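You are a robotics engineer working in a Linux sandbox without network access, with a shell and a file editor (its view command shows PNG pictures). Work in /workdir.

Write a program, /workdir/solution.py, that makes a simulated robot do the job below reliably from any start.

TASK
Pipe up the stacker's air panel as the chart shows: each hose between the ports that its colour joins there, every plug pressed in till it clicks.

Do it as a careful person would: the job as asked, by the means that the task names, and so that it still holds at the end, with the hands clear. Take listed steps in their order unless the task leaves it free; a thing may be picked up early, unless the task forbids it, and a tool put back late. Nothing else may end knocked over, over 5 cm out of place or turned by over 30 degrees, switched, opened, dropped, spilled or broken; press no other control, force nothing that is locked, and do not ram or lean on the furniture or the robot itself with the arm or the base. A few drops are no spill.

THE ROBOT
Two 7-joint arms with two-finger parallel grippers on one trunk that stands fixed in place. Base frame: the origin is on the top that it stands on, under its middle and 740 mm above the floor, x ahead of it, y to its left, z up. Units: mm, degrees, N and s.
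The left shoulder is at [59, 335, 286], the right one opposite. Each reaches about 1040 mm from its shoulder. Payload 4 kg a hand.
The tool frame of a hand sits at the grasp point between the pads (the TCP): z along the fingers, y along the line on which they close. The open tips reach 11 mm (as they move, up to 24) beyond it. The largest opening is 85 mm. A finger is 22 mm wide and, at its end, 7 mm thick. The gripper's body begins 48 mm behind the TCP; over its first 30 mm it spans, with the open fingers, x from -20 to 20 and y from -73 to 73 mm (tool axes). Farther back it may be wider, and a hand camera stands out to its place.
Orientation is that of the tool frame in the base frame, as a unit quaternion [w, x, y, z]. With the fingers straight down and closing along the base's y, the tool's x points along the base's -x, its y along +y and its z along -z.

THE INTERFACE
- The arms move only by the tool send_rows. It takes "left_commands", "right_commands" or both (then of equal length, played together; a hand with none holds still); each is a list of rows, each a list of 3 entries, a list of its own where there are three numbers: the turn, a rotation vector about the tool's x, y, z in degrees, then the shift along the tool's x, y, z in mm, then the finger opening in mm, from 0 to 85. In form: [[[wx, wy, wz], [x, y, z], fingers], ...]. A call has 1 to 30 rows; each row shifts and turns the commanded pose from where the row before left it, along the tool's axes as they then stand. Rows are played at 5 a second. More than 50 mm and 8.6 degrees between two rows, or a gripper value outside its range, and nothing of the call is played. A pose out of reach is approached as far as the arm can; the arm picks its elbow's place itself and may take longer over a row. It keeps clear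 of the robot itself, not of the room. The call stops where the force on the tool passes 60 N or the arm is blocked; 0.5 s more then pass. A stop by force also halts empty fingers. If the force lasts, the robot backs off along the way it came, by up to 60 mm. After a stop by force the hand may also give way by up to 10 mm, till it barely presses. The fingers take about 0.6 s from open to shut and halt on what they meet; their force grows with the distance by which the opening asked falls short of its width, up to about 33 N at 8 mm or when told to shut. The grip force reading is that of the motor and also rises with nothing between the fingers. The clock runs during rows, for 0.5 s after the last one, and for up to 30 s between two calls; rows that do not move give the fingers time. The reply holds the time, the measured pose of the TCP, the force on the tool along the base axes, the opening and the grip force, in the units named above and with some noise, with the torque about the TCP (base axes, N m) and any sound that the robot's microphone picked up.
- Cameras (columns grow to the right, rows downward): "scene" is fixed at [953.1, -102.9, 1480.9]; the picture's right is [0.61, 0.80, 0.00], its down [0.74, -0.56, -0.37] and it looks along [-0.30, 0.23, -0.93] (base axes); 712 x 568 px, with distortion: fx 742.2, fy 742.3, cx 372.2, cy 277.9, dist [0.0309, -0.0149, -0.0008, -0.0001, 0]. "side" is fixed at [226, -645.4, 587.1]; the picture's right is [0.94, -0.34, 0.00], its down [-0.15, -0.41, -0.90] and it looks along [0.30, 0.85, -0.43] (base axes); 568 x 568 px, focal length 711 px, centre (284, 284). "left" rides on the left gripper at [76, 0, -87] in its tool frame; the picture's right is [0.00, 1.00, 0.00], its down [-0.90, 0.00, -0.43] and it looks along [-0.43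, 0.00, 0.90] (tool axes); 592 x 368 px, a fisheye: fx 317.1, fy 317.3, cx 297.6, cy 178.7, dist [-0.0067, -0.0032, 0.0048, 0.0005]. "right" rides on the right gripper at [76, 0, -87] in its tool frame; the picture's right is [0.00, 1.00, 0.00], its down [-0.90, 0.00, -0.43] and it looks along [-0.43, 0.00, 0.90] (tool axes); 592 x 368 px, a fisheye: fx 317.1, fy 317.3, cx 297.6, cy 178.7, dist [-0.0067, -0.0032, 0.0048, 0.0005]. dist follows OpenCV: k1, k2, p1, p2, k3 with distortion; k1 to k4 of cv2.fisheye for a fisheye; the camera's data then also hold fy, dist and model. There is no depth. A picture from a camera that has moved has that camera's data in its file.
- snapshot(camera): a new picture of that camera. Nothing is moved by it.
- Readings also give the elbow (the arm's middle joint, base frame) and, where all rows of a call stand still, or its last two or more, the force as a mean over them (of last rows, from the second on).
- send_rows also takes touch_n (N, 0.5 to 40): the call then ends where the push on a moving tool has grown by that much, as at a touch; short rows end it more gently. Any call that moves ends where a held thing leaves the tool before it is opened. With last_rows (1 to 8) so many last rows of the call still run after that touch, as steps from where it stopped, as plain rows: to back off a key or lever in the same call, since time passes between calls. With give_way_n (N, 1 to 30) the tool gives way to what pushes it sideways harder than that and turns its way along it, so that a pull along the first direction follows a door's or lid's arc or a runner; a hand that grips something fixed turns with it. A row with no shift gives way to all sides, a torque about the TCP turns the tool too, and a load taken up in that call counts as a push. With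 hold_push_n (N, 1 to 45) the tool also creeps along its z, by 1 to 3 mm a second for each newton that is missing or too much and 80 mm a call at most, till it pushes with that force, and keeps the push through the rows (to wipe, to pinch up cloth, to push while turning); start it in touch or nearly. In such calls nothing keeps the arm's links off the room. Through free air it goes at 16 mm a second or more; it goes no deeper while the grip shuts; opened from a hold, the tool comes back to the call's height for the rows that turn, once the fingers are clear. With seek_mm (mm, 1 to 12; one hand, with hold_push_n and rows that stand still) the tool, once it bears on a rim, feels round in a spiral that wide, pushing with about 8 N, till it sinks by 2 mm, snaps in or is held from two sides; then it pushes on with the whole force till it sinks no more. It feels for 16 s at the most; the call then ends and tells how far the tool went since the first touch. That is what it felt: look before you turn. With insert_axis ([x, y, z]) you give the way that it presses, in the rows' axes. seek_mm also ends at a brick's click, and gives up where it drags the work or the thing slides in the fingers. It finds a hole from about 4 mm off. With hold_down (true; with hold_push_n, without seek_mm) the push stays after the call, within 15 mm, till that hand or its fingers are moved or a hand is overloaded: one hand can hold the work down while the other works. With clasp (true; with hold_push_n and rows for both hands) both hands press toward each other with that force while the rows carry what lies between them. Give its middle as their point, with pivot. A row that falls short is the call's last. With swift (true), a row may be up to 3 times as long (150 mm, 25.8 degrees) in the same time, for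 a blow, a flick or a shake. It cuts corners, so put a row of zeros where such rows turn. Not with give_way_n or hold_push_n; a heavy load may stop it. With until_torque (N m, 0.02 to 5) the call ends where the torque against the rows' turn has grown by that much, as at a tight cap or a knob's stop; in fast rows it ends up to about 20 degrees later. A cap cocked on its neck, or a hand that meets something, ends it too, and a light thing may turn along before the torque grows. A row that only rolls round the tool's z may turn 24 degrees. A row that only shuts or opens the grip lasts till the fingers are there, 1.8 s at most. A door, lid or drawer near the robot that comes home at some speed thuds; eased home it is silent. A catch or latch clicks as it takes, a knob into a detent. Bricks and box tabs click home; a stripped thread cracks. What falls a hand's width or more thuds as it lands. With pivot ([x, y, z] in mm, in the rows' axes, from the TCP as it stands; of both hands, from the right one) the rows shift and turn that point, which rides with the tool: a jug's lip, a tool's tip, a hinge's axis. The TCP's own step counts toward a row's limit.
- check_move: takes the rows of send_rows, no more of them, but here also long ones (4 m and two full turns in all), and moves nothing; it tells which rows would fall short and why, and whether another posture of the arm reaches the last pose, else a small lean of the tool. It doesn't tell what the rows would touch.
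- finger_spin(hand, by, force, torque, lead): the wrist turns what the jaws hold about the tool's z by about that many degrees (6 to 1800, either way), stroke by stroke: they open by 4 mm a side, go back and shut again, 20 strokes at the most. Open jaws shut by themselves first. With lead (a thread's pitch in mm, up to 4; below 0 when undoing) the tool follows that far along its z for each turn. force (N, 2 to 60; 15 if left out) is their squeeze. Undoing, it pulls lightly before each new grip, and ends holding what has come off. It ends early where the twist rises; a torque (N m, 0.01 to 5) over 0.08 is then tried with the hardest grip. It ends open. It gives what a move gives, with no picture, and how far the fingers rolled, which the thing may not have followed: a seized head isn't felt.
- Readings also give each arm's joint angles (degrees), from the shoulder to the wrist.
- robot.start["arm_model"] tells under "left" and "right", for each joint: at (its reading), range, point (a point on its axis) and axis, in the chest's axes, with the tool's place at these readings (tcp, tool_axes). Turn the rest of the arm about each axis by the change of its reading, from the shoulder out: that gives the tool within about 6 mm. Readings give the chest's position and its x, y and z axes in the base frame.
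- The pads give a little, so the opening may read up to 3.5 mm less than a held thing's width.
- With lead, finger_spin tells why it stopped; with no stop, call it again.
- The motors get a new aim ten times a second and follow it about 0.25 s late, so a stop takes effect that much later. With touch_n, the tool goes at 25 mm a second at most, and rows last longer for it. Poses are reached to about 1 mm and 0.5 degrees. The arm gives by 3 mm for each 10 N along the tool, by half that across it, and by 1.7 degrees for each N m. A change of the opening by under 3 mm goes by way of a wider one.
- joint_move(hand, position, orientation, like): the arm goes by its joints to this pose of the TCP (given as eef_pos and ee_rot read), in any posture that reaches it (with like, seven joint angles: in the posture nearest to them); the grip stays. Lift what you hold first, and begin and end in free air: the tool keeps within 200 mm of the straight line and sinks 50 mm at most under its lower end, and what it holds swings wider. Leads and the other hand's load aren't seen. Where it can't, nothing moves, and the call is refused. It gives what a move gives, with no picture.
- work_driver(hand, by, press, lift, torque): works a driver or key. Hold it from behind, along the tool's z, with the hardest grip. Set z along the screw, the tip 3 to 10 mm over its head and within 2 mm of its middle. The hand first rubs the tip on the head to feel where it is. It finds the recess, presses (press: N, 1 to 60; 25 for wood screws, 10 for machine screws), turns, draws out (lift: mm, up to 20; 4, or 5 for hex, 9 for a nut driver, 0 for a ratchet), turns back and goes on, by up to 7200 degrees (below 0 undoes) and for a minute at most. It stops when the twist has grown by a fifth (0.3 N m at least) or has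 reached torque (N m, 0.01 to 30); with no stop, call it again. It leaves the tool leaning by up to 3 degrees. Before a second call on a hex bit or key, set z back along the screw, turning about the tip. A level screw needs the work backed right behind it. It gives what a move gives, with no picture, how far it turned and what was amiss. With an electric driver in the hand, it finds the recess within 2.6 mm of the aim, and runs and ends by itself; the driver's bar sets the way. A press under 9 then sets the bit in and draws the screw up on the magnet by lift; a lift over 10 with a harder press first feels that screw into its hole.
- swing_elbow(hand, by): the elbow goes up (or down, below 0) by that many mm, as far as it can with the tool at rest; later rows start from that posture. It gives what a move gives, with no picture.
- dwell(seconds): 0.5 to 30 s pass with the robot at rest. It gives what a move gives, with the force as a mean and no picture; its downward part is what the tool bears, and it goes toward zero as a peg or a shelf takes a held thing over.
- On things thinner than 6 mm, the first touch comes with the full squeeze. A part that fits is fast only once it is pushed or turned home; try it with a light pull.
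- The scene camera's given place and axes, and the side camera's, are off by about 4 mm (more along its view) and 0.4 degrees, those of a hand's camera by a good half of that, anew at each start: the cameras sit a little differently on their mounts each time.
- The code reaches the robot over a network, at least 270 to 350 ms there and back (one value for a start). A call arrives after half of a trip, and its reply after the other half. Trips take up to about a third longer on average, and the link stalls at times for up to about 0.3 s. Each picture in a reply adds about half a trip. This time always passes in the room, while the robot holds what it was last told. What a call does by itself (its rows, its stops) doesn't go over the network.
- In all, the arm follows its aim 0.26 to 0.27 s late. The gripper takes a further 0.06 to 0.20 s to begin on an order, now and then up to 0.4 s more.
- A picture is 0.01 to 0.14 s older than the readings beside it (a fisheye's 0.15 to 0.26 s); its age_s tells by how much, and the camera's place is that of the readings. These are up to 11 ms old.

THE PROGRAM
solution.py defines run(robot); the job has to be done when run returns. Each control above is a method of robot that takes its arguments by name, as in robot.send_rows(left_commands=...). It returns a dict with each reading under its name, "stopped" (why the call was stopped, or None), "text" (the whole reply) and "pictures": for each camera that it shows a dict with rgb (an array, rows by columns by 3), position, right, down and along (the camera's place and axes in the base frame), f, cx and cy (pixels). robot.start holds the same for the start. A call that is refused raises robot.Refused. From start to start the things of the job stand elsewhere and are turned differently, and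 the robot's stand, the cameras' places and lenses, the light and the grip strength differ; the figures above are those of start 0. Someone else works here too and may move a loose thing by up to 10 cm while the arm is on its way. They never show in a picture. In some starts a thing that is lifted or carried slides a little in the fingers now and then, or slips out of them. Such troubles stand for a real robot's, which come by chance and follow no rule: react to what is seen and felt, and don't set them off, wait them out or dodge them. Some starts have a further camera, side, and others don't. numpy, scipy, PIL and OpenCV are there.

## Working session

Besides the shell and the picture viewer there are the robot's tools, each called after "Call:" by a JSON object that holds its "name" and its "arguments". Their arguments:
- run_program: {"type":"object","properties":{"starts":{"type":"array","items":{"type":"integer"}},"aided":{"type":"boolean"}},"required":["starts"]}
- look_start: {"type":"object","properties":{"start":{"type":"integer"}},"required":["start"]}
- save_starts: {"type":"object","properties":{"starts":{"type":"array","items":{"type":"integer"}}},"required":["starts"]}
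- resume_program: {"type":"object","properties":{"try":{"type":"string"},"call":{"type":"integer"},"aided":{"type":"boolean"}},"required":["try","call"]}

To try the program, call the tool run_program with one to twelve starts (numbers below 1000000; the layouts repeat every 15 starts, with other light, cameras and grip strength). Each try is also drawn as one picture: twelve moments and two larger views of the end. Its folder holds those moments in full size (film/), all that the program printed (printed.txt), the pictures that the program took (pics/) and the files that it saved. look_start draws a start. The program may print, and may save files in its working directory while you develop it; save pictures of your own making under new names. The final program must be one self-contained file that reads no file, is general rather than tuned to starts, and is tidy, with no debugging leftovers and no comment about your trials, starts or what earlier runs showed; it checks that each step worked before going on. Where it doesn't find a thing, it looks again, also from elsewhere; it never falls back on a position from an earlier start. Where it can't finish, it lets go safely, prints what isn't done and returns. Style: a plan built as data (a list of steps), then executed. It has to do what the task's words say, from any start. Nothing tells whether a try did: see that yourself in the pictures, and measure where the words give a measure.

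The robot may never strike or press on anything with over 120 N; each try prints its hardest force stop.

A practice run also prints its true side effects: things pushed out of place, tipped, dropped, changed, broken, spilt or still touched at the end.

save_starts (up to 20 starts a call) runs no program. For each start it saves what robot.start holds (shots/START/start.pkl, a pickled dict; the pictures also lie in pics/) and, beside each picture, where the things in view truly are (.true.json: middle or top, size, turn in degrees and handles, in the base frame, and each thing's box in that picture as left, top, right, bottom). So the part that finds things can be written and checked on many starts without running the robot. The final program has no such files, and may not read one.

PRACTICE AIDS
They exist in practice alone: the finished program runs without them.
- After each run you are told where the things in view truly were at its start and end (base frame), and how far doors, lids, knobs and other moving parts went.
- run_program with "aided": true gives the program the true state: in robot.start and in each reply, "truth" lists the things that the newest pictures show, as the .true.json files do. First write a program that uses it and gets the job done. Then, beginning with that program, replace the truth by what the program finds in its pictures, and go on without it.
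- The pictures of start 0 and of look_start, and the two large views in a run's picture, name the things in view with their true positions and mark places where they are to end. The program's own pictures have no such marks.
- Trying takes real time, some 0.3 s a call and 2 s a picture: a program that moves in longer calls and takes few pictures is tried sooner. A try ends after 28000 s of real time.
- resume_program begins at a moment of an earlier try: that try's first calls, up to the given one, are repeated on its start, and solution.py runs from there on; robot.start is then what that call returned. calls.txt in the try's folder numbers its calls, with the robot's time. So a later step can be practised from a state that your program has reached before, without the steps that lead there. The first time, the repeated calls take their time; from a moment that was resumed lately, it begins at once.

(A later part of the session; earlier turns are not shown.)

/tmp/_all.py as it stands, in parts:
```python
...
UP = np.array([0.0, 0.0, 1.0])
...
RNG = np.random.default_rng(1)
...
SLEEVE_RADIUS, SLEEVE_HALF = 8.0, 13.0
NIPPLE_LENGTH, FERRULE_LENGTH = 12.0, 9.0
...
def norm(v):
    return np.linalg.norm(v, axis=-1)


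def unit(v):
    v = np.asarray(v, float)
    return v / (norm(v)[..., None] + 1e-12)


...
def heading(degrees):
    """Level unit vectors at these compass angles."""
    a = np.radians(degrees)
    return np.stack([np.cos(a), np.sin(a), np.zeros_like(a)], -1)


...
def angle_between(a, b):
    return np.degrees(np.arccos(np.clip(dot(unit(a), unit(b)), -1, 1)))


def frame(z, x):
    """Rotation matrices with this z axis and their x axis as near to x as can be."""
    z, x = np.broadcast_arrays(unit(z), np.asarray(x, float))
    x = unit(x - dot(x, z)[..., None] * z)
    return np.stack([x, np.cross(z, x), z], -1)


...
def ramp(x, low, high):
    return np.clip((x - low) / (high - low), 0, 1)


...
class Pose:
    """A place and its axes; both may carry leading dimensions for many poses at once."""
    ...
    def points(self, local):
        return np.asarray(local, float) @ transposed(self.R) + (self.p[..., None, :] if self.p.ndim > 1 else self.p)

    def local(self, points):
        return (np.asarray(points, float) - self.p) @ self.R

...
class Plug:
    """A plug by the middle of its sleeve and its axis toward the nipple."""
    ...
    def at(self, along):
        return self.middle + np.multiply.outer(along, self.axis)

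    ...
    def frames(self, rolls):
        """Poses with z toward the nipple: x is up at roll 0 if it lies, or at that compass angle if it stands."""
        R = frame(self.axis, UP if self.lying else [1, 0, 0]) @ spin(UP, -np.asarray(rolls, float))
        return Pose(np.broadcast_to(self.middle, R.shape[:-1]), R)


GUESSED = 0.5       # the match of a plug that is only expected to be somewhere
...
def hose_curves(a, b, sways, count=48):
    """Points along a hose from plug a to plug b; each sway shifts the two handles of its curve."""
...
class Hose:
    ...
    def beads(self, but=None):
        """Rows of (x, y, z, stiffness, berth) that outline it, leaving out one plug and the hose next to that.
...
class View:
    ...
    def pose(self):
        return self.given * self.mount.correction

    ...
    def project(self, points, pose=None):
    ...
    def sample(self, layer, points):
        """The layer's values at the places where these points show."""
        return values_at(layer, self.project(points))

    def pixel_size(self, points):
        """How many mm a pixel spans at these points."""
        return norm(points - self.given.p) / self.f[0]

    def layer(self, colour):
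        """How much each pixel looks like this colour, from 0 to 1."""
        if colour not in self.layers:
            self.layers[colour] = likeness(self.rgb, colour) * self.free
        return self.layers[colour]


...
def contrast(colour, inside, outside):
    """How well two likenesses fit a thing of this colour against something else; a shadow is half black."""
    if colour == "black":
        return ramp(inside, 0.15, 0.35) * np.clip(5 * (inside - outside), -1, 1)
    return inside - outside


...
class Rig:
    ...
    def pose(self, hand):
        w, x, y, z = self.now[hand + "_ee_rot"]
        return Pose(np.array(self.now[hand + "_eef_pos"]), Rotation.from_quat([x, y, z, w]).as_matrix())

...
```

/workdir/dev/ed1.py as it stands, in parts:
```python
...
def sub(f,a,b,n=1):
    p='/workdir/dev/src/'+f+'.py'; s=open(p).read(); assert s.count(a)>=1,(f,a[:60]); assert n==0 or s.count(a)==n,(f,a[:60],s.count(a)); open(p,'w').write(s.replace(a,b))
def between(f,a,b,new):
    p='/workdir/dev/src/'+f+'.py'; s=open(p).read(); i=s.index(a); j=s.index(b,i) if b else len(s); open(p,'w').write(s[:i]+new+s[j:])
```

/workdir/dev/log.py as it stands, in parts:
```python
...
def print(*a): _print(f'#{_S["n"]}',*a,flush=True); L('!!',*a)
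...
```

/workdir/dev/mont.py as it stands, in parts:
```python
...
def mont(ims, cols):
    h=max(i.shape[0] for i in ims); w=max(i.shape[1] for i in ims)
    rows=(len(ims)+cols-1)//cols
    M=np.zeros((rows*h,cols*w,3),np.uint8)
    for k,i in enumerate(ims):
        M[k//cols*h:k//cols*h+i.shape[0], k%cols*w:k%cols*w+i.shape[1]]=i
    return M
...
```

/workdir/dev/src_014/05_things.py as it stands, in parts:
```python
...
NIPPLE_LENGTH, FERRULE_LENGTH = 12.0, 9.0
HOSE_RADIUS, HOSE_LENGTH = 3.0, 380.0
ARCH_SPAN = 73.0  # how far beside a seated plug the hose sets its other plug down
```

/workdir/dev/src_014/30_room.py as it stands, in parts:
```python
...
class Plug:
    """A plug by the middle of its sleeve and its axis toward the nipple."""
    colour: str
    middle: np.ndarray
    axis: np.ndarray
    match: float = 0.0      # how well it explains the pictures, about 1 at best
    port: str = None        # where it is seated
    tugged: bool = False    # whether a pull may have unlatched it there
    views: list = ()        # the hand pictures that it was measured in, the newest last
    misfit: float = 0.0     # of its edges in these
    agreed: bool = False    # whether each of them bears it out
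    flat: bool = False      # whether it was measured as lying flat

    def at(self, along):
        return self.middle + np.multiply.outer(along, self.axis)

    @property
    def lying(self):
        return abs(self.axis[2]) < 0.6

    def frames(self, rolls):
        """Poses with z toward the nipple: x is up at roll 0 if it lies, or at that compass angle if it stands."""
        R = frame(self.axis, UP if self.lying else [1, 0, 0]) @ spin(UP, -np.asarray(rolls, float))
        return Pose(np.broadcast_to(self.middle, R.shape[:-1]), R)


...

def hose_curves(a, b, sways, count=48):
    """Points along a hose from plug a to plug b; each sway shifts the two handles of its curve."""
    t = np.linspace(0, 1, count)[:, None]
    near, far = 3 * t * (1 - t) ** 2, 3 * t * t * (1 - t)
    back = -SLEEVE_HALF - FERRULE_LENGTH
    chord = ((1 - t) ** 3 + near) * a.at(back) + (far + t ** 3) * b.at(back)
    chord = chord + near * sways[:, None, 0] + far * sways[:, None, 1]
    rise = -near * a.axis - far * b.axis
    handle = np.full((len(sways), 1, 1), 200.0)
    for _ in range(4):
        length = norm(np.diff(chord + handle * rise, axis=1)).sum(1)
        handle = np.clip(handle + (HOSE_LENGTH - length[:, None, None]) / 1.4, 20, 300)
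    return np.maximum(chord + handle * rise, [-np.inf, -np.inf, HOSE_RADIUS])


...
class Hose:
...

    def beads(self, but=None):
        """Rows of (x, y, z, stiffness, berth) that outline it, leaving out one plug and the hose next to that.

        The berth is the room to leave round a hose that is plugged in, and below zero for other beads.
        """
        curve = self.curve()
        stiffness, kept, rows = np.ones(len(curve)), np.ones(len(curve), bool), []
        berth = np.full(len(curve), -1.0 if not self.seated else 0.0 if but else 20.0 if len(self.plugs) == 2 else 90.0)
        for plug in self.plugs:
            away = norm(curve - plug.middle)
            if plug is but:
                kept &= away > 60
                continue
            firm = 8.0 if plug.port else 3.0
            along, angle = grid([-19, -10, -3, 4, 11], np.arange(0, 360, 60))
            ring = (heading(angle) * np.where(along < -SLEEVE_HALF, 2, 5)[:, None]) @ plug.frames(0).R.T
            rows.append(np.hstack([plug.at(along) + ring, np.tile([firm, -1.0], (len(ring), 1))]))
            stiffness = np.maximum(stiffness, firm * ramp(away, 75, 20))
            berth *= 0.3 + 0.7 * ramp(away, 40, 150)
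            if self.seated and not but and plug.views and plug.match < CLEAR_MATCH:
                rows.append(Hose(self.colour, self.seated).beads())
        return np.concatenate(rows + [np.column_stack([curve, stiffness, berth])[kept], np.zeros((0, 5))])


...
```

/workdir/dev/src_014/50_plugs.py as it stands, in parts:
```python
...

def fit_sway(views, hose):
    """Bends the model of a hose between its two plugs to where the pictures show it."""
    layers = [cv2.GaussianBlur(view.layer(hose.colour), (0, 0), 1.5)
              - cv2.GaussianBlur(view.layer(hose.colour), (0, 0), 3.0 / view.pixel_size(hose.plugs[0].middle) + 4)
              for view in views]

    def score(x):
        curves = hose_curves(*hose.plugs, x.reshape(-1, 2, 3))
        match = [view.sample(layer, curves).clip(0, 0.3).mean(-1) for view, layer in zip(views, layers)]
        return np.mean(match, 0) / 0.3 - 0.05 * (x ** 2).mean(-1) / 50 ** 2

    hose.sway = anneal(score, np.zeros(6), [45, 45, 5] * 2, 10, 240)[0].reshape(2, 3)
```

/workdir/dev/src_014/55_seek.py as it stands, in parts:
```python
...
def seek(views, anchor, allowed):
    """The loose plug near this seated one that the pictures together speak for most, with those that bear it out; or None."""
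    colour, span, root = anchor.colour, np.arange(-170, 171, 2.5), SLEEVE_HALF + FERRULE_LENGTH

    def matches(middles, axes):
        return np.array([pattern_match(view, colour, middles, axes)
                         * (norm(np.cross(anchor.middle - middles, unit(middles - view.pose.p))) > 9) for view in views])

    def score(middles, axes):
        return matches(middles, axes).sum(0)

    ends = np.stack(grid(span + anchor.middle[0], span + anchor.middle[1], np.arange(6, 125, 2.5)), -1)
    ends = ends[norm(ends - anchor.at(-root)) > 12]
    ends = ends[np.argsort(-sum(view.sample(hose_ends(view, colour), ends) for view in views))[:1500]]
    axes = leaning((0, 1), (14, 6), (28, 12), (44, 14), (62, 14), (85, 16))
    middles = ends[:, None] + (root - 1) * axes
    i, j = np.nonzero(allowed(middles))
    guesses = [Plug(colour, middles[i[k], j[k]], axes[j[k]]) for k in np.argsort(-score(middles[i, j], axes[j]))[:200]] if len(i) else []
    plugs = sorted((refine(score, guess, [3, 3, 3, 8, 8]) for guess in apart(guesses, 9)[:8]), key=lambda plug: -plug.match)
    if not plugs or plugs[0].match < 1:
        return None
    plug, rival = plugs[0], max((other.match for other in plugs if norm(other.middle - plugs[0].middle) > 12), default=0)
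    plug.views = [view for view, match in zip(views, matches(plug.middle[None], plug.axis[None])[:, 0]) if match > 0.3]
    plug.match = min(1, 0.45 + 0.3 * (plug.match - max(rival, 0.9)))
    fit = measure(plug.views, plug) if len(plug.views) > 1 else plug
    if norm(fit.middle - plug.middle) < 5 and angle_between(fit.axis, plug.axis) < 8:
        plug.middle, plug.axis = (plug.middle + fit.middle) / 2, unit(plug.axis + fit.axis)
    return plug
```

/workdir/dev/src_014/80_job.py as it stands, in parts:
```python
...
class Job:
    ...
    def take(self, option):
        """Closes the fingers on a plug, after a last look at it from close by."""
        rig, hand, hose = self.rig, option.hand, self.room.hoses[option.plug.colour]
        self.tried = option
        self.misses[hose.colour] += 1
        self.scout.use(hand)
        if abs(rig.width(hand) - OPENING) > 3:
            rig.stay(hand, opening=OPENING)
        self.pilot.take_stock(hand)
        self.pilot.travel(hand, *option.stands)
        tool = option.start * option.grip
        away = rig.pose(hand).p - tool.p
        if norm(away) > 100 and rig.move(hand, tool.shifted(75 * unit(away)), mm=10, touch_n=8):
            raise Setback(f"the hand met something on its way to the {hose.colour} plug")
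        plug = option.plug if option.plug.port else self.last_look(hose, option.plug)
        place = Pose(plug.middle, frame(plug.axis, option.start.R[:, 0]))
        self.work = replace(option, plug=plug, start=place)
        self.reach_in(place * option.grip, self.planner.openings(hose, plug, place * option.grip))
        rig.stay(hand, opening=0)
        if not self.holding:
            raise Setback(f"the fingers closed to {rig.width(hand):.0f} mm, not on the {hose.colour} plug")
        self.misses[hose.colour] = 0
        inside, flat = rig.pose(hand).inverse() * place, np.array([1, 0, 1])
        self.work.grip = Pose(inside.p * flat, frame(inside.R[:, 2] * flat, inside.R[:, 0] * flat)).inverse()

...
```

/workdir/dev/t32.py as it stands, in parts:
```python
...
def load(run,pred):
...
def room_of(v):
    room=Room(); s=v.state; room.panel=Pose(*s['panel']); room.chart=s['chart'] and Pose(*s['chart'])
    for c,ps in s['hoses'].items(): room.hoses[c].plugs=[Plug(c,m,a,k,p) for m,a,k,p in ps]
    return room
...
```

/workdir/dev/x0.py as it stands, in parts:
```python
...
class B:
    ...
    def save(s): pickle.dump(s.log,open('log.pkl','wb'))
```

```bash
cd /workdir/dev; cat lib.py t60.py; sed -n 1,45p t32.py; cat log.py; cat h5.py | head -50; ls ../runs | tail -14 | tr '\n' ' '
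```

```text
import glob, pickle, json, time, sys, os
_src=''.join(open(f).read() for f in sorted(glob.glob('/workdir/dev/src/*.py')))
open('/tmp/_all.py','w').write(_src)
exec(compile(_src,'/tmp/_all.py','exec'))
np.set_printoptions(precision=2, suppress=True, linewidth=170)
from mont import mont
def start(s): return pickle.load(open(f'/workdir/shots/{s}/start.pkl','rb'))
def truth(s,cam='scene'): return json.load(open(f'/workdir/shots/{s}/pics/000_{cam}.true.json'))['things']
def save(name,im): cv2.imwrite('/workdir/dev/'+name+'.png',np.clip(im,0,255).astype(np.uint8)[...,::-1])
def q2R(q): return Rotation.from_quat([q[1],q[2],q[3],q[0]]).as_matrix()
def readlog(run):
    out=[]
    with open(f'/workdir/runs/{run}/log.pkl','rb') as f:
        while True:
            try: d=pickle.load(f)
            except EOFError: break
            d['pic']['rgb']=cv2.imdecode(d['pic']['rgb'],-1); out.append(d)
    return out
def views(run,err=None):
    mounts={h:Mount([2.5]*3+[.3]*3) for h in HANDS}; mounts['scene']=Mount([6]*3+[.5]*3); mounts['side']=Mount([6]*3+[.5]*3)
    V=[]
    for d in readlog(run):
        c=d['cam']; n=d['now']
        hand=(Pose(np.array(n[c+'_eef_pos']),q2R(n[c+'_ee_rot'])),n[c+'_grip_width']) if c in HANDS else ()
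        v=View(d['pic'],mounts[c],*hand); v.raw=d['pic']['rgb']; v.n=d['n']; v.cam=c; v.who=d['who']; v.truth=d['truth']; v.now=n
        mounts[c].learn(d['err']); V.append(v)
    return V,mounts
from t32 import *
from fake import Fake
def job_at(run,n):
    V=load(run,lambda d:d['n']==n); v=V[0]; s=int(run.split('start')[1])
    f=Fake(s%15); f.start={**f.start,**v.now}; f.now=f.start
    j=Job(f); r=room_of(v); j.room.panel,j.room.chart,j.room.hoses=r.panel,r.chart,r.hoses
    for c,p in dict(blue=['AIR','P'],green=['A','OUT'],yellow=['B','IN'],red=['C','DOWN'],black=['D','UP']).items(): j.room.hoses[c].ports=p
    room=j.room
    room.claim(room.panel.points([(x, y, 0) for x in PANEL_BLOCKS[0, :2] for y in PANEL_BLOCKS[0, 2:4]]))
    room.claim(room.chart.points([[-CHART_HALF_WIDTH, 0, 0], [CHART_HALF_WIDTH, 0, 0]]))
    for h in room.hoses.values():
        if len(h.plugs)==2: room.claim(h.beads()[:,:3])
    return j,v
if __name__=='__main__':
  for run,n in [('013_start30',35),('013_start30',50),('013_start30',67)]:
    j,v=job_at(run,n); P=j.planner; hose=j.room.hoses['black']; P.pauses={'black':('D','red')}
    print(n,[(p.middle,p.axis,round(p.match,2)) for p in hose.plugs])
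    j.pilot.take_stock(carried='black'); pr=P.outlook(hose); picks,ch=P.pick_costs(hose); se=P.seating_costs(pr)
    print(' picks',picks[:,0]); print(' seat',se.min((0,4))[:,0])
    for plug in hose.plugs:
        tools=plug.frames(0*TILTS)*grip_pose(TILTS,7.0)
        print('  hard',P.hard_cost(tools),'reach',P.reach_costs(tools)[0],'spare',j.rig.arms['left'].spare(tools),'side',hose.side(plug))
    o=P.first_plug(hose,False); print(' ->',o and o.cost)
from lib import *
def load(run,pred):
    mounts={h:Mount([2.5]*3+[.3]*3) for h in HANDS}; mounts['scene']=Mount([6]*3+[.5]*3); out=[]
    with open(f'/workdir/runs/{run}/log.pkl','rb') as f:
        while True:
            try: d=pickle.load(f)
            except EOFError: break
            if not pred(d) and d['n']>14: continue
            d['pic']['rgb']=cv2.imdecode(d['pic']['rgb'],-1)
            c=d['cam']; n=d['now']
            hand=(Pose(np.array(n[c+'_eef_pos']),q2R(n[c+'_ee_rot'])),n[c+'_grip_width']) if c in HANDS else ()
            v=View(d['pic'],mounts[c],*hand); v.raw=d['pic']['rgb']; v.n=d['n']; v.cam=c; v.who=d['who']; v.truth=d['truth']; v.now=n; v.state=d['state']; v.run=run
            mounts[c].learn(d['err'])
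            if pred(d): out.append(v)
    return out
def room_of(v):
    room=Room(); s=v.state; room.panel=Pose(*s['panel']); room.chart=s['chart'] and Pose(*s['chart'])
    for c,ps in s['hoses'].items(): room.hoses[c].plugs=[Plug(c,m,a,k,p) for m,a,k,p in ps]
    return room
RUNS=[os.path.basename(r) for r in sorted(glob.glob('/workdir/runs/012_*'))]
if __name__=='__main__':
  ims=[]
  for run in RUNS:
    out=[]
    for v in load(run,lambda d:d['who'].startswith('look<hanging')):
        room=room_of(v); col=v.state['col']; held=(v.tool*Pose(*v.state['grip']).inverse()).p
        t=[t for t in v.truth if t['name']==col+' hose plug' and norm(t['centre']-held)>20]
        def allowed(points):
            away = points - held
            return (norm(away[:, :2]) < 150) & (away[:, 2] < -70) & (away[:, 2] > -200)
        P=spot(v,col,room,allowed); p=P[0] if P else None
        if not t: out.append(f'{v.n} no truth'); continue
        rel=t[0]['centre']-held; px=v.project(np.array(t[0]['centre'],float))
        out.append(f"{v.n}:{col[:3]} r{norm(rel[:2]):.0f} z{rel[2]:.0f} "+(f"m{p.match:.1f} daz{wrap(bearing(p.middle-held)-bearing(rel)):.0f} e{norm(p.middle-t[0]['centre']):.0f}" if p else 'NONE'))
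        if p is None or p.match<.4 or norm(p.middle-t[0]['centre'])>25:
            im=v.raw.copy(); cv2.circle(im,tuple(int(x) for x in px),22,(255,0,255),1); ims.append(cv2.putText(im,f"{run[-2:]} {v.n} {col}",(4,14),0,.5,(255,0,255),1))
    print(run[-2:],' | '.join(out))
  save('m1',cv2.resize(mont(ims[:16],4),None,fx=.8,fy=.8)); print(len(ims))


# ---- dev logging
import pickle, time, sys, traceback
np.set_printoptions(precision=1, suppress=True, linewidth=250)
_F=open('log.txt','w'); _print=print; _T0=time.time()
def L(*a): _print(*a,file=_F,flush=True)
def print(*a): _print(f'#{_S["n"]}',*a,flush=True); L('!!',*a)
_S={'n':0,'cpu':0,'col':None,'job':None}
_call=Rig.call; _move=Rig.move
def _c(self,control,**k):
    t=time.time(); cpu=time.process_time()-_S['cpu']
    try:
        r=_call(self,control,**k)
    except Refusal as e:
        h=k.get('hand','left'); L(f"   refused {str(e)[:20]} from {self.joints(h).round().astype(int)} to {np.round(k.get('like',[0])).astype(int)} w{self.width(h)} p{self.pose(h).p} -> {np.array(k.get('position',0))}"); raise
    finally:
        _S['n']+=1; _S['cpu']=time.process_time()
    h=k.get('hand') or ('left' if 'left_commands' in k else 'right')
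    n=self.now; ex=' '.join(f'{a[:5]}={b}' for a,b in k.items() if a in('touch_n','hold_push_n','seek_mm'))
    like=' dq %.0f'%np.abs(np.array(k['like'])-self.joints(h)).max() if 'like' in k else ' rows %d'%len(k.get(h+'_commands',[]))
    L(f"   #{_S['n']} t={n['time']:.0f} cpu {cpu:.0f} real {time.time()-t:.0f} {h[0]}{like} {ex} p{self.pose(h).p} q{self.joints(h).round().astype(int)} F{self.force(h)} w{self.width(h)} {n.get('heard','')} {[v for a,v in n.items() if 'first touch' in a] or ''} {(r or '').split(': ',1)[-1][:70]}")
    for l in n['text'].split('\n'):
        if not l.startswith(('left_','right_','chest','time','heard','stopped')) and 'joints allow' not in l and 'first touch' not in l: L('      txt',l[:150])
    return r
def _m(self,hand,*goals,**k):
    r=_move(self,hand,*goals,**k); T=self.pose(hand)
    if norm(T.p-goals[-1].p)>1.5: L(f"      miss {T.p-goals[-1].p} {norm(turn_of(T.R.T@goals[-1].R)):.1f}deg")
    return r
def _true(T,col): return [t for t in T or [] if t['name']==f'{col} hose plug']
def _l(self,camera):
    cpu=time.process_time()-_S['cpu']
    r=self.robot.snapshot(camera=camera); _S['n']+=1; _S['cpu']=time.process_time()
    picture=r['pictures'][camera]
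    hand = (self.pose(camera), self.width(camera)) if camera in HANDS else ()
    v=View(picture, self.mounts[camera], *hand); v.n=_S['n']; v.truth=r.get('truth')
    who='<'.join(sys._getframe(i).f_code.co_name for i in (2,3,4) )
    P=dict(picture); P['rgb']=cv2.imencode('.png',picture['rgb'])[1]
    j=_S['job']; hold=j and j.holding and j.work or None
    state=j and dict(panel=j.room.panel and (j.room.panel.p,j.room.panel.R),chart=j.room.chart and (j.room.chart.p,j.room.chart.R),
        hoses={c:[(p.middle,p.axis,p.match,p.port) for p in h.plugs] for c,h in j.room.hoses.items()},grip=hold and (hold.grip.p,hold.grip.R),col=_S['col'])
    with open('log.pkl','ab') as f: pickle.dump(dict(n=_S['n'],cam=camera,who=who,pic=P,now={k:x for k,x in self.now.items() if k not in('pictures','arm_model','text','truth')},truth=r.get('truth'),err=self.mounts[camera].error.copy(),state=state),f)
    tp=_true(v.truth,_S['col'])
    L(f"   #{_S['n']} look {camera} ({who}) cpu {cpu:.0f} true",[(t['centre'],t['yaw'],t['tilt']) for t in tp])
    if hold and tp:
        f=self.pose(hold.hand)*hold.grip.inverse(); t=min(tp,key=lambda t:norm(t['centre']-f.p))
        L(f"      in-hand err (n,y,a) {f.local(t['centre'])-[0,0,1.5]} tilt believed {angle_between(f.R[:,2],-UP):.0f} true {t['tilt']}")
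    return v
Rig.call=_c; Rig.look=_l; Rig.move=_m
def _P(p): return f"{p.middle} ax{(p.axis*100).round().astype(int)} m{p.match:.2f} v{len(p.views)}{'f' if p.flat else ''}"
def _wrap(cls,name,before=None,after=None):
    f=getattr(cls,name)
    def g(self,*a,**k):
        if before: before(self,*a)
        r=f(self,*a,**k)
        if after: after(self,r,*a)
        return r
    setattr(cls,name,g)
def _opt(tag):
    def g(self,o,*a):
        if o is None: L(tag,None); return
        yaw=bearing(self.room.panel.R[:,0]); tilt=90-angle_between(o.grip.R[:,2],UP)
        L(f"{tag} {o.plug.colour} {o.hand} cost {o.cost:.1f} tilt {tilt:.0f} plug {self.room.panel.local(o.plug.middle)} x-from {wrap(bearing(o.start.R[:,0])-yaw):.0f}",
          f"-> {o.port} from {wrap(bearing(o.end.R[:,0])-yaw):.0f} bend {o.bend} top {max(w.p[2] for w in o.way):.0f}" if o.port else f"grip {o.grip.p} -> {self.room.panel.local(o.end.p)} dir {wrap(bearing(o.end.R[:,2])-yaw):.0f}")
    return g
def _ref(self,r,hose,*a):
    tp=_true(self.views[-1].truth,hose.colour); out=[]
    for p in r:
        t=min(tp,key=lambda t:norm(t['centre']-p.middle),default=None)
        out.append(_P(p)+('' if t is None else f" err{p.at(1.5)-t['centre']} tilt {min(angle_between(p.axis,UP),angle_between(p.axis,-UP)):.0f}/{t['tilt']}"))
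    L('   refresh',' | '.join(out))
_wrap(Job,'__init__',after=lambda s,r,*a:_S.update(job=s))
_wrap(Job,'fit',before=lambda s,c,n:(_S.update(col=c),L('== fit',c,n)))
_wrap(Scout,'refresh',after=_ref)
_wrap(Scout,'survey_ports',after=lambda s,r:L('survey',s.room.panel.p,bearing(s.room.panel.R[:,0]),s.rig.mounts[s.hand].error,[len(x[1]) for x in s.survey.sightings]))
_wrap(Scout,'find_hoses',after=lambda s,r:L('hoses',*[f"\n  {c} {[_P(p) for p in h.plugs]}" for c,h in s.room.hoses.items()]))
_wrap(Planner,'order',after=lambda s,r,*a:L('order',r,s.pauses))
for _n in('first_plug','second_plug','staging','shifting','pressing'): _wrap(Planner,_n,after=_opt(_n))
_wrap(Pilot,'route',after=lambda s,r,h,a,b,*x:L(f'      route cost {r[0]:.1f} direct time {np.abs(a-b).max()/19:.1f} stops {len(r[1])-2}') if r[0]>np.abs(a-b).max()/19+8 else 0)
def _hang(self,p,col,held,*a):
    t=[t for t in _true(self.views[-1].truth,col) if norm(t['centre']-held)>20]
    L('   partner',p and f"{_P(p)} az {bearing(p.middle-held):.0f}",t and f"true rel {t[0]['centre']-held} az {bearing(t[0]['centre']-held):.0f}")
_wrap(Scout,'partner',after=_hang)
_wrap(Planner,'turn_to_land',after=lambda s,r,w,*a:L(f"   turn {r} {w.port} from {wrap(bearing(w.end.R[:,0])-bearing(s.room.panel.R[:,0])):.0f} bend {w.bend:.0f} finish {at_angles(w.prospects[w.port][1],bearing(w.end.R[:,0])+w.bend):.1f}"))
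_wrap(Job,'push_home',before=lambda s,a,k:(s.rig.robot.start.get('truth') and s.scout.look(),L(f"   seat tool z {(a*s.work.grip).p}")))
_wrap(Job,'grip_higher',before=lambda s:L('   grip higher'))
_wrap(Scout,'check_ports',before=lambda s:L('== check'),after=lambda s,r:L('   checked',{c:len(h.seated) for c,h in s.room.hoses.items()}))
_run=run
def run(robot):
    try: _run(robot)
    finally:
        j=_S['job']
        pickle.dump(dict(ports={p:j.room.port(p) for p in PORTS},sway={c:h.sway for c,h in j.room.hoses.items()}),open('end.pkl','wb'))
        _print(f"real {time.time()-_T0:.0f} s, cpu {time.process_time():.0f} s")
from lib import *
import rod
np.set_printoptions(precision=0)
for run in sorted(glob.glob('/workdir/runs/015_*')):
    with open(run+'/log.pkl','rb') as f:
        seen=set()
        while True:
            try: d=pickle.load(f)
            except EOFError: break
            s=d['state']
            if not s or s['grip'] or not s['col'] or not d['truth']: continue
            col=s['col']; ps=[Plug(col,*p) for p in s['hoses'][col]]
            if len(ps)==2 and ps[0].port and not ps[1].port and ps[1].match>0.7 and col not in seen:
                H=[t for t in d['truth'] if t['name']==col+' air hose']
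                if not H: continue
                seen.add(col); H=H[0]
                F=Pose(ps[0].middle,frame(UP,(ps[1].middle-ps[0].middle)*[1,1,0]))
                C=F.local(Hose(col,ps).curve()); co=F.local(np.array(H['corners'],float))
                print(run[-2:],d['n'],col[:3],'loose',F.local(ps[1].middle),'ax',F.R.T@ps[1].axis*100,'| true centre',F.local(np.array(H['centre'],float)),'top',round(H['top_z']-ps[0].middle[2]),'out',round(co[:,0].max()),'| model',C.mean(0),'top',round(C[:,2].max()+3),'out',round(C[:,0].max()))
x=None
for gr in (120,90,60,35+8,25+8):
    x,P=rod.solve(np.array([0,0,1.]),12.69,1.32,x,ground=gr); print(gr,P[::2,1],-P[::2,2],P[-1])
x,P=rod.solve(np.array([0,0,1.]),12.69,1.32); print(P[::2,1],-P[::2,2],P[-1])
x,P=rod.solve(np.array([-1,0,0.]),12.69,1.32); print(-P[::2,2],P[::2,0],P[::2,1],P[-1])
013_start42 013_start43 015_start60 015_start61 015_start62 015_start63 015_start64 015_start65 015_start67 015_start68 015_start70 015_start71 015_start72 015_start74 
```

```bash
cd /workdir/dev; cp -r src src_015; cat ed1.py; cat > e16a.py <<'EOF'
from ed1 import *
between('30_room','def hose_curves(','    def beads(self','''def evenly(points, count=HOSE_POINTS):
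    """So many points at even steps along the line through these."""
    along = np.append(0, np.cumsum(norm(np.diff(points, axis=0))))
    return np.stack([np.interp(np.linspace(0, along[-1], count), along, values) for values in points.T], -1)


def usual_curve(a, b):
    """Points along a hose from plug a to plug b, as it lies or stands if nothing is in its way."""
    t = np.linspace(0, 1, HOSE_POINTS)[:, None]
    near, far = 3 * t * (1 - t) ** 2, 3 * t * t * (1 - t)
    chord, rise = ((1 - t) ** 3 + near) * a.root + (far + t ** 3) * b.root, -near * a.axis - far * b.axis
    handle = 200.0
    for _ in range(4):
        handle = np.clip(handle + (HOSE_LENGTH - norm(np.diff(chord + handle * rise, axis=0)).sum()) / 1.4, 20, 300)
    curve = evenly(np.maximum(chord + handle * rise, [-np.inf, -np.inf, HOSE_RADIUS]))
    if a.port and not b.port:
        span = (b.middle - a.middle) * [1, 1, 0]
        arch = a.middle + evenly(HALF_ARCH) @ [unit(span), UP]
        arch += ramp(t, 0.05, 0.5) * (b.root - arch[-1])
        curve += ramp(norm(span), 170, 110) * ramp(-b.axis[2], 0.2, 0.6) * ramp(t, 1, 0.85) * (arch - curve)
    return curve


def hang(frames, bend):
    """Points along a hose that hangs free from a plug in these frames, down to the other plug's nipple."""
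    tail = -frames.R[..., 2]
    tilt = (angle_between(tail, UP) / 90).clip(0, 1.25)[..., None, None]
    toward = unit((tail + 0.16 * frames.R @ heading(-bend)) * [1, 1, 0])
    return frames.p[..., None, :] + (HANGS[0] + tilt * (HANGS[1] - HANGS[0])) @ np.stack([toward, UP + 0 * toward], -2)


@dataclass
class Hose:
    colour: str
    plugs: list = field(default_factory=list)
    ports: list = ()         # those that it is to join
    path: np.ndarray = None  # along which it was last seen to run

    @classmethod
    def laid(cls, colour, place, side):
        """As it lies by itself with a plug in this frame, turning to this side."""
        middles = place.points([(0, 0, 0), (0, (1 - 2 * side) * HAIRPIN_WIDTH, 0)])
        return cls(colour, [Plug(colour, middle, place.R[:, 2], GUESSED) for middle in middles])

    @property
    def seated(self):
        return [plug for plug in self.plugs if plug.port]

    @property
    def loose(self):
        return [plug for plug in self.plugs if not plug.port]

    @property
    def fitted(self):
        return sum(not plug.tugged for plug in self.seated) == 2

    def curve(self, start=None):
        """Points along it from this plug or its first; only up from its port if it has one and the other plug is unknown."""
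        if len(self.plugs) == 2 and start is self.plugs[1]:
            return self.curve()[::-1]
        if self.path is not None and self.loose + self.seated[1:]:
            shares = np.linspace(1, 0, HOSE_POINTS)[:, None] ** 3
            for path in (self.path, self.path[::-1]):
                moves = [plug.root - end for plug, end in zip(self.plugs, path[[0, -1]])]
                if norm(np.array(moves)).max() < 16:
                    return path + sum(move * share for move, share in zip(moves, [shares, shares[::-1]]))
        if len(self.plugs) == 2:
            return usual_curve(*self.plugs)
        return self.seated[0].at(-np.arange(22, 180, 8)) if self.seated else np.zeros((0, 3))

    def side(self, plug):
        """1 if the hose turns right as it leaves this lying plug, seen from the nipple and from above; else 0."""
        _, y, z = plug.frames(0).local(self.curve(plug)).T
        return int(y[:-1] @ z[1:] < y[1:] @ z[:-1])

    def straightened(self, plug, back):
        """Where a plug would be if the hose ran straight to it from that far behind its middle."""
        curve = self.curve(plug)
        if back < 30 or len(curve) < HOSE_POINTS:
            return plug
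        i = round((back - ROOT_LENGTH) / HOSE_LENGTH * HOSE_POINTS)
        axis = unit(curve[i - 2] - curve[i + 2])
        return Plug(self.colour, curve[i - 1:i + 2].mean(0) + back * axis, axis, plug.match)

''')
sub('30_room','''    @property
    def lying(self):''','''    @property
    def root(self):
        """Where the hose leaves it."""
        return self.at(-ROOT_LENGTH)

    @property
    def lying(self):''')
sub('05_things','''HOSE_RADIUS, HOSE_LENGTH = 3.0, 380.0
ARCH_SPAN = 73.0  # how far beside a seated plug the hose sets its other plug down
''','''ROOT_LENGTH = SLEEVE_HALF + FERRULE_LENGTH
HOSE_RADIUS, HOSE_LENGTH, HOSE_POINTS = 3.0, 380.0, 48

# A hose springs back into a hairpin.  Its shapes are given outward and upward from a plug's middle.
HAIRPIN_WIDTH = 48.0
ARCH_SPAN = 73.0  # how far beside a seated plug the hose sets its other plug down
HALF_ARCH = np.array([(0, 22), (5, 60), (20, 95), (40, 127), (64, 156), (82, 164), (99, 160), (106, 143), (106, 125),
                      (89, 91), (76, 55), (65, 19), (54, -17)], float)
HANGS = np.array([  # from a plug that is held nipple down, and from one that is held level
    [(0, 22), (12, 58), (41, 81), (77, 93), (114, 101), (147, 86), (142, 50), (121, 19), (106, -16), (95, -52), (87, -89), (79, -135)],
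    [(22, 0), (58, -10), (90, -31), (118, -55), (149, -75), (175, -100), (163, -130), (137, -156), (119, -188), (105, -223),
     (94, -260), (82, -305)]], float)
''')
sub('55_seek','''colour, span, root = anchor.colour, np.arange(-170, 171, 2.5), SLEEVE_HALF + FERRULE_LENGTH''','''colour, span = anchor.colour, np.arange(-170, 171, 2.5)''')
sub('55_seek','anchor.at(-root)','anchor.root')
sub('55_seek','(root - 1)','(ROOT_LENGTH - 1)')
s=open('src/50_plugs.py').read(); open('src/50_plugs.py','w').write(s[:s.index('def fit_sway')])
s=open('src/55_seek.py').read(); open('src/55_seek.py','w').write(s.rstrip('\n')+'\n\n\n')
open('src/57_trace.py','w').write('''# ---------------------------------------------------------------- following a hose through the pictures

STRIDES = 32


def hose_signs(views, colour, points, courses):
    """How much the pictures speak for a hose that passes these points on these courses, or against it."""
    signs = 0
    for view in views:
        across = np.cross(courses, unit(points - view.pose.p))
        flank = unit(across) * (HOSE_RADIUS + 2.5 + 1.2 * view.pixel_size(points))[:, None]
        values = view.sample(view.layer(colour) + 2 * view.free, points + np.multiply.outer([-0.2, 0.2, -1.2, 1.2], flank)) - 2
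        ridge = ramp(contrast(colour, values[:2].max(0), values[2:].max(0)), 0.05, 0.5)
        signs = signs + (values.min(0) > -0.001) * (ridge - 0.3) * norm(across) * ramp(view.pixel_size(points), 5, 1)
    return signs


def feel_along(views, plug, count, unlikely, width=500, tries=14):
    """The likeliest ways of a hose for so many strides from a plug, with their last courses and their scores."""
    paths, courses, scores, stride = plug.root[None, None], -plug.axis[None], np.zeros(1), HOSE_LENGTH / STRIDES
    for step in range(1, count + 1):
        old = np.resize(np.arange(len(paths)), width * tries)
        old = old[:40 * len(paths)]
        new = unit(courses[old] + RNG.standard_normal((len(old), 3)) * RNG.uniform(0.05, 0.3, (len(old), 1)))
        ends = paths[old, -1] + stride * new
        totals = (scores[old] + hose_signs(views, plug.colour, ends - 0.3 * stride * new, new) - unlikely(step, ends)
                  - (angle_between(new, courses[old]) / 32) ** 2 - ramp(ends[:, 2], 2, -6) * 3)
        order = np.argsort(-totals)
        cells = np.rint(np.hstack([ends / 3.5, new / 0.2]))[order] @ 601.0 ** np.array([3, 2, 1, 0.66, 0.33, 0])
        keep = order[np.sort(np.unique(cells, return_index=True)[1])[:width]]
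        paths, courses, scores = np.hstack([paths[old[keep]], ends[keep, None]]), new[keep], totals[keep]
    return paths, courses, scores


def trace_hose(views, hose):
    """Notes the path on which the pictures show a hose, followed from each of its plugs that is known."""
    def aloft(_, points):
        return 0.8 * ramp(points[:, 2], 5, 25)

    def astray(usual):
        return lambda step, points: (0.8 * ramp(norm(points - usual[step]), 0, 110) ** 1.5
                                     + (0 if hose.seated else aloft(step, points)))

    if len(hose.plugs) == 2:
        usual = evenly(usual_curve(*hose.plugs), STRIDES + 1)
        (near, forth, gains), (far, back, more) = (feel_along(views, plug, STRIDES // 2, astray(way))
                                                   for plug, way in zip(hose.plugs, [usual, usual[::-1]]))
        gaps = far[:, -1] - near[:, None, -1]
        scores = gains[:, None] + more - norm(gaps) / 5 - 1.5 * (1 + forth @ back.T)
        i, j = np.unravel_index(scores.argmax(), scores.shape)
        shares = np.linspace(0, 1, STRIDES // 2 + 1)[:, None] ** 3 / 2
        hose.path = evenly(np.vstack([near[i] + shares * gaps[i, j], (far[j] - shares * gaps[i, j])[-2::-1]]))
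    elif hose.loose:
        hose.path = evenly(feel_along(views, hose.loose[0], STRIDES, aloft)[0][0])


''')
EOF
python e16a.py
cat > tr1.py <<'EOF'
from t32 import *
# half seated hoses at the time of the last look before a take
def cases(run):
    V=load(run,lambda d:True); out=[]
    for k,v in enumerate(V):
        s=v.state
        if not s or not s['col'] or s['grip'] or 'last_look' not in v.who: continue
        j=k
        while j>0 and k-j<4 and not V[j-1].state['grip'] and V[j-1].state['col']==s['col'] and ('look_at' in V[j-1].who or 'refresh' in V[j-1].who) and v.n-V[j-1].n<22: j-=1
        out.append((V[j:k+1],v))
    return out
if __name__=='__main__':
  ims=[]; E=[]
  for run in sys.argv[2:]:
    for W,v in cases('015_start'+run):
        col=v.state['col']; hose=room_of(v).hoses[col]
        H=[t for w in W[::-1] for t in w.truth if t['name']==col+' air hose']
        if not H or len(hose.plugs)<2 or bool(hose.seated)!=(sys.argv[1]=='s'): continue
        H=H[0]; u=hose.curve(); t0=time.time(); trace_hose(W,hose); c=hose.curve()
        e=[norm(x.mean(0)-H['centre']) for x in(u,c)]; top=[x[:,2].max()+3-H['top_z'] for x in (u,c)]; E.append(e+top)
        if e[1]>7 or abs(top[1])>9:
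            print(run,v.n,col,len(W),f'cen {e[0]:.0f}>{e[1]:.0f} top {top[0]:.0f}>{top[1]:.0f} t{time.time()-t0:.1f}')
            for w in W[-2:]:
                im=w.raw.copy()
                for x,k in((u,(255,140,0)),(c,(255,0,255))):
                    for p in w.project(x): cv2.circle(im,tuple(int(a) for a in p),1,k,-1)
                ims.append(cv2.putText(im,f"{run} {w.n} {col}",(4,14),0,.5,(255,0,255),1))
  E=np.abs(E); print(len(E),'median',np.median(E,0),'90%',np.percentile(E,90,0))
  if ims: save('m1',cv2.resize(mont(ims[:16],4),None,fx=.8,fy=.8))
EOF
export OMP_NUM_THREADS=1 OPENBLAS_NUM_THREADS=1; time python tr1.py s 60 61 62 63 64 67 70 71
```

```text
import re
def sub(f,a,b,n=1):
    p='/workdir/dev/src/'+f+'.py'; s=open(p).read(); assert s.count(a)>=1,(f,a[:60]); assert n==0 or s.count(a)==n,(f,a[:60],s.count(a)); open(p,'w').write(s.replace(a,b))
def between(f,a,b,new):
    p='/workdir/dev/src/'+f+'.py'; s=open(p).read(); i=s.index(a); j=s.index(b,i) if b else len(s); open(p,'w').write(s[:i]+new+s[j:])
numpy/_core/fromnumeric.py:3860: RuntimeWarning: Mean of empty slice.
  return _methods._mean(a, axis=axis, dtype=dtype,
numpy/_core/_methods.py:144: RuntimeWarning: invalid value encountered in scalar divide
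  ret = ret.dtype.type(ret / rcount)
Traceback (most recent call last):
  File "/workdir/dev/tr1.py", line 28, in <module>
    E=np.abs(E); print(len(E),'median',np.median(E,0),'90%',np.percentile(E,90,0))
                                                            ~~~~~~~~~~~~~^^^^^^^^
IndexError: index -1 is out of bounds for axis 0 with size 0

real	0m23.334s
user	0m20.373s
sys	0m2.583s
```

```bash
cd /workdir/dev; export OMP_NUM_THREADS=1 OPENBLAS_NUM_THREADS=1; grep -o "look [a-z]* ([a-z_<>]*)" ../runs/015_start67/log.txt | sort | uniq -c; sed -i "s/or 'last_look' not in v.who: continue/or 'refresh<g' not in v.who or (k+1<len(V) and V[k+1].state['col']==s['col'] and not V[k+1].state['grip'] and 'look_a' in V[k+1].who): continue/" tr1.py;  time python tr1.py s 60 61 62 63 64 67 70 71 2>&1 | tail -30
```

```text
      3 look left (look<<lambda><g)
     91 look left (look<look_at<look_anew)
      1 look left (look<look_at<read_chart)
      3 look left (look<look_at<survey_ports)
     25 look left (look<partner<g)
      4 look left (look<press_in<seat_first)
      3 look left (look<press_in<seat_second)
     27 look left (look<refresh<g)
      1 look right (look<<lambda><g)
      2 look right (look<look_at<look_anew)
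      3 look right (look<look_at<survey_ports)
      5 look right (look<partner<g)
      1 look right (look<press_in<seat_first)
      1 look right (look<press_in<seat_second)
      2 look right (look<refresh<g)
      1 look scene (find_panel<execute<run)
      1 look scene (scene<find_hoses<g)
      4 look scene (scene<seat_second<fit)
63 173 blue 2 cen 16>9 top -11>-6 t0.8
63 287 red 2 cen 13>12 top -6>-2 t0.7
64 199 red 1 cen 18>13 top -5>-0 t0.4
64 243 black 1 cen 22>14 top -5>-3 t0.5
64 355 green 2 cen 20>14 top -1>3 t0.6
67 148 red 2 cen 66>67 top 108>107 t0.7
67 180 black 2 cen 22>13 top -7>-6 t0.7
67 192 black 5 cen 21>10 top -5>-6 t1.5
67 457 red 5 cen 63>46 top 77>35 t1.1
67 463 red 5 cen 66>48 top 77>27 t1.0
67 472 red 4 cen 52>22 top 66>16 t0.9
67 481 red 3 cen 52>11 top 66>21 t0.6
67 490 red 3 cen 51>11 top 66>20 t0.8
67 499 red 3 cen 52>12 top 66>21 t0.7
70 146 red 5 cen 53>19 top 63>33 t1.3
70 149 red 5 cen 53>52 top 64>48 t1.3
70 166 red 5 cen 64>60 top 86>83 t1.6
70 200 red 5 cen 89>51 top 93>58 t1.5
70 211 red 5 cen 112>55 top 111>78 t1.5
70 235 red 5 cen 112>13 top 111>5 t1.1
70 257 black 3 cen 50>30 top 67>30 t1.0
70 370 yellow 5 cen 9>9 top 22>20 t1.3
70 535 green 4 cen 29>17 top -24>4 t1.0
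70 633 red 2 cen 64>51 top 64>66 t0.6
71 129 black 2 cen 18>7 top -8>-3 t0.5
71 290 yellow 2 cen 14>9 top -6>-3 t0.5
71 382 green 4 cen 48>26 top 20>2 t0.9
71 422 green 5 cen 44>30 top 19>6 t1.4
71 476 blue 2 cen 13>8 top -8>-8 t0.7
62 median [20.74  9.79  7.21  3.69] 90% [65.69 48.06 85.24 35.02]
real	1m14.576s
user	1m13.070s
sys	0m1.333s
```

View /workdir/dev/m1.png

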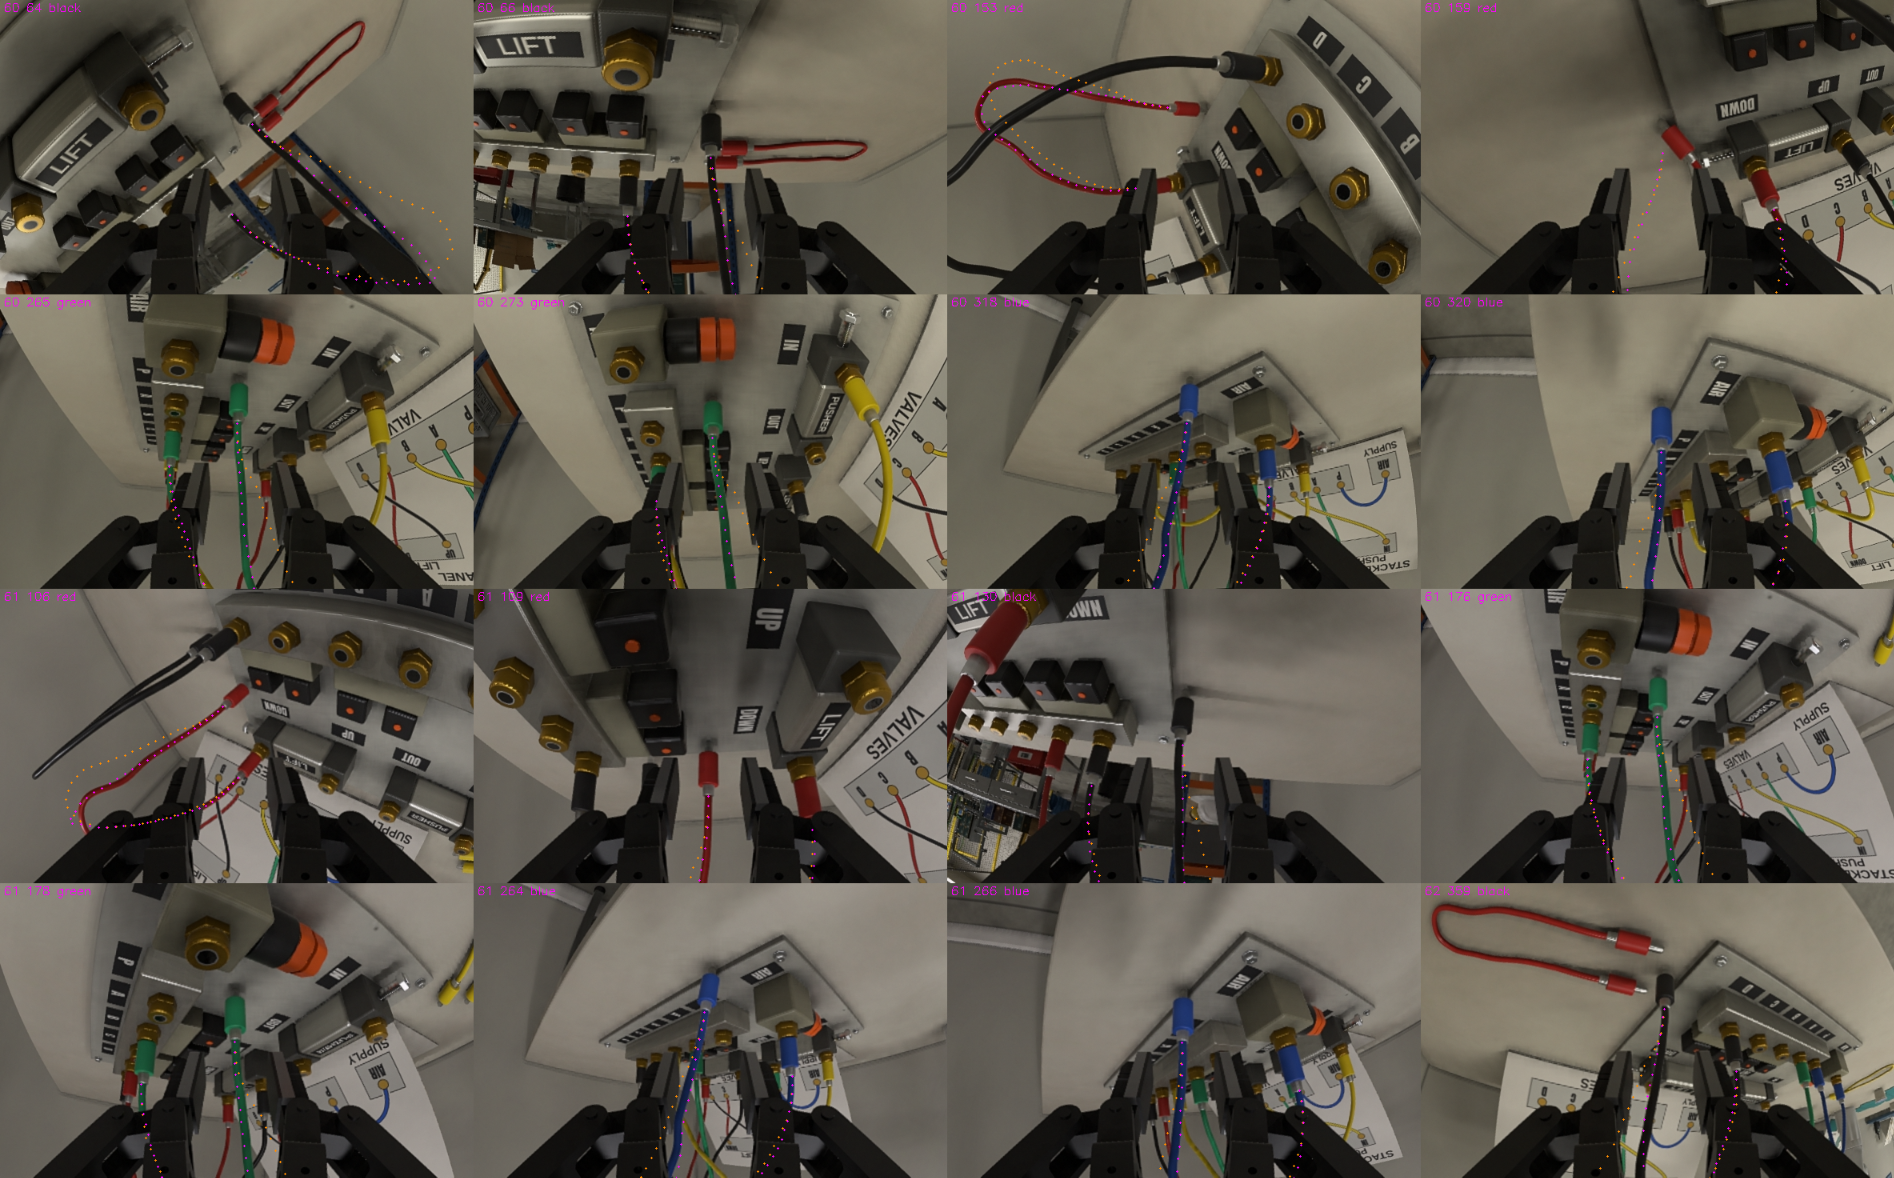

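```bash
cd /workdir/dev; export OMP_NUM_THREADS=1 OPENBLAS_NUM_THREADS=1; cat > tr2.py <<'EOF'
from tr1 import *
np.set_printoptions(precision=0)
R=[]
for run in '60 61 62 63 64 65 68 71 72'.split():
    for W,v in cases('015_start'+run):
        col=v.state['col']; hose=room_of(v).hoses[col]
        H=[t for w in W[::-1] for t in w.truth if t['name']==col+' air hose']
        if not H or len(hose.plugs)<2 or len(hose.seated)!=1: continue
        a,b=hose.plugs; H=H[0]
        if b.axis[2]>-.85: continue
        F=Pose(a.middle,frame(UP,(b.middle-a.middle)*[1,1,0]))
        u=F.local(hose.curve()); trace_hose(W,hose); c=F.local(hose.curve()); co=F.local(np.array(H['corners'],float))
        R.append((F.local(b.middle),F.R.T@b.axis,F.local(np.array(H['centre'],float)),H['top_z']-a.middle[2],co[:,0].max(),u,c))
pickle.dump(R,open('tr2.pkl','wb'))
for r in R[::3]: print(r[0],r[1]*100,'true',r[2],round(r[3]),round(r[4]),'| usual',r[5].mean(0),round(r[5][:,2].max()+3),round(r[5][:,0].max()+3),'| traced',r[6].mean(0),round(r[6][:,2].max()+3),round(r[6][:,0].max()+3))
print(len(R)); print('plug',np.median([r[0] for r in R],0),np.median([r[1]*100 for r in R],0))
print(np.median([r[6]-r[5] for r in R],0)[::4].T); print(np.median([r[6] for r in R],0)[::4].T)
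EOF
time python tr2.py
```

```text
[ 82.   0. -35.] [   1.  -10. -100.] true [59.  1. 92.] 176 102 | usual [78.  2. 90.] 170 137 | traced [68.  3. 90.] 172 114
[ 76.  -0. -27.] [   3.   -2. -100.] true [52. -4. 97.] 178 94 | usual [73.  0. 96.] 177 130 | traced [61. -0. 96.] 182 99
[ 77.   0. -34.] [-12.   3. -99.] true [58. -6. 92.] 176 101 | usual [76. -0. 91.] 171 134 | traced [68.  1. 91.] 173 115
[ 77.   0. -50.] [-15.   4. -99.] true [69.  3. 82.] 164 118 | usual [77. -1. 79.] 156 135 | traced [71. -5. 81.] 159 121
[ 79.  -0. -35.] [  -4.    2. -100.] true [58.  3. 92.] 174 101 | usual [76. -0. 90.] 169 135 | traced [66. -3. 90.] 173 107
[ 78.  -0. -38.] [  -5.   -3. -100.] true [59. -3. 90.] 170 105 | usual [76.  1. 88.] 167 134 | traced [67.  2. 88.] 170 114
[ 70.  -0. -28.] [  -2.    6. -100.] true [53.  1. 97.] 182 93 | usual [70. -1. 95.] 176 126 | traced [57. -3. 96.] 181 94
[ 73.  -0. -36.] [  -5.    6. -100.] true [57. -4. 90.] 170 105 | usual [73. -1. 90.] 169 129 | traced [58. -2. 92.] 173 99
[ 71.  -0. -26.] [   0.   -4. -100.] true [50. -3. 97.] 178 93 | usual [70.  1. 97.] 178 126 | traced [62.  5. 96.] 181 100
[ 78.   0. -34.] [  -4.   -4. -100.] true [62. -2. 92.] 176 106 | usual [76.  1. 91.] 171 134 | traced [70. -0. 91.] 173 115
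[ 76.  -0. -26.] [  -0.    2. -100.] true [53.  2. 97.] 182 93 | usual [74. -0. 97.] 178 131 | traced [58. -2. 97.] 184 97
[ 93.   0. -37.] [ 16. -25. -96.] true [62. 44. 70.] 132 90 | usual [84.  4. 88.] 167 145 | traced [73. 28. 76.] 156 117
[ 77.   0. -28.] [-27.  -4. -96.] true [56. 18. 93.] 170 97 | usual [79.  1. 95.] 176 138 | traced [68. 10. 93.] 178 106
[ 67.  -0. -37.] [-10.   4. -99.] true [56.  2. 90.] 174 101 | usual [69. -1. 88.] 167 124 | traced [63.  0. 89.] 171 108
[ 50.   0. -12.] [ 49.  -9. -87.] true [ 28. -36.  91.] 170 48 | usual [ 46.   2. 105.] 188 94 | traced [ 14. -14.  99.] 176 42
[ 68.  -0. -36.] [  -7.    2. -100.] true [55.  6. 92.] 176 99 | usual [69. -0. 90.] 169 124 | traced [61. -1. 91.] 173 104
48
plug [ 75.   0. -36.] [  -6.    1. -100.]
[[  0.  -0.  -2.  -5.  -7. -11. -21. -26. -19. -14.  -9.  -1.]
 [  0.   0.   0.   0.   0.   0.  -1.   0.  -1.   1.   2.   1.]
 [  0.  -0.  -2.  -3.  -5.  -6.   8.   7.   5.   3.   2.   0.]]
[[  0.   6.  18.  35.  56.  79. 102. 103.  95.  87.  82.  78.]
 [  0.   0.   0.  -0.   0.   0.  -0.   0.  -1.  -0.   0.   0.]
 [ 22.  54.  83. 111. 135. 157. 168. 136. 105.  74.  42.  10.]]
real	0m50.007s
user	0m48.571s
sys	0m1.340s
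```

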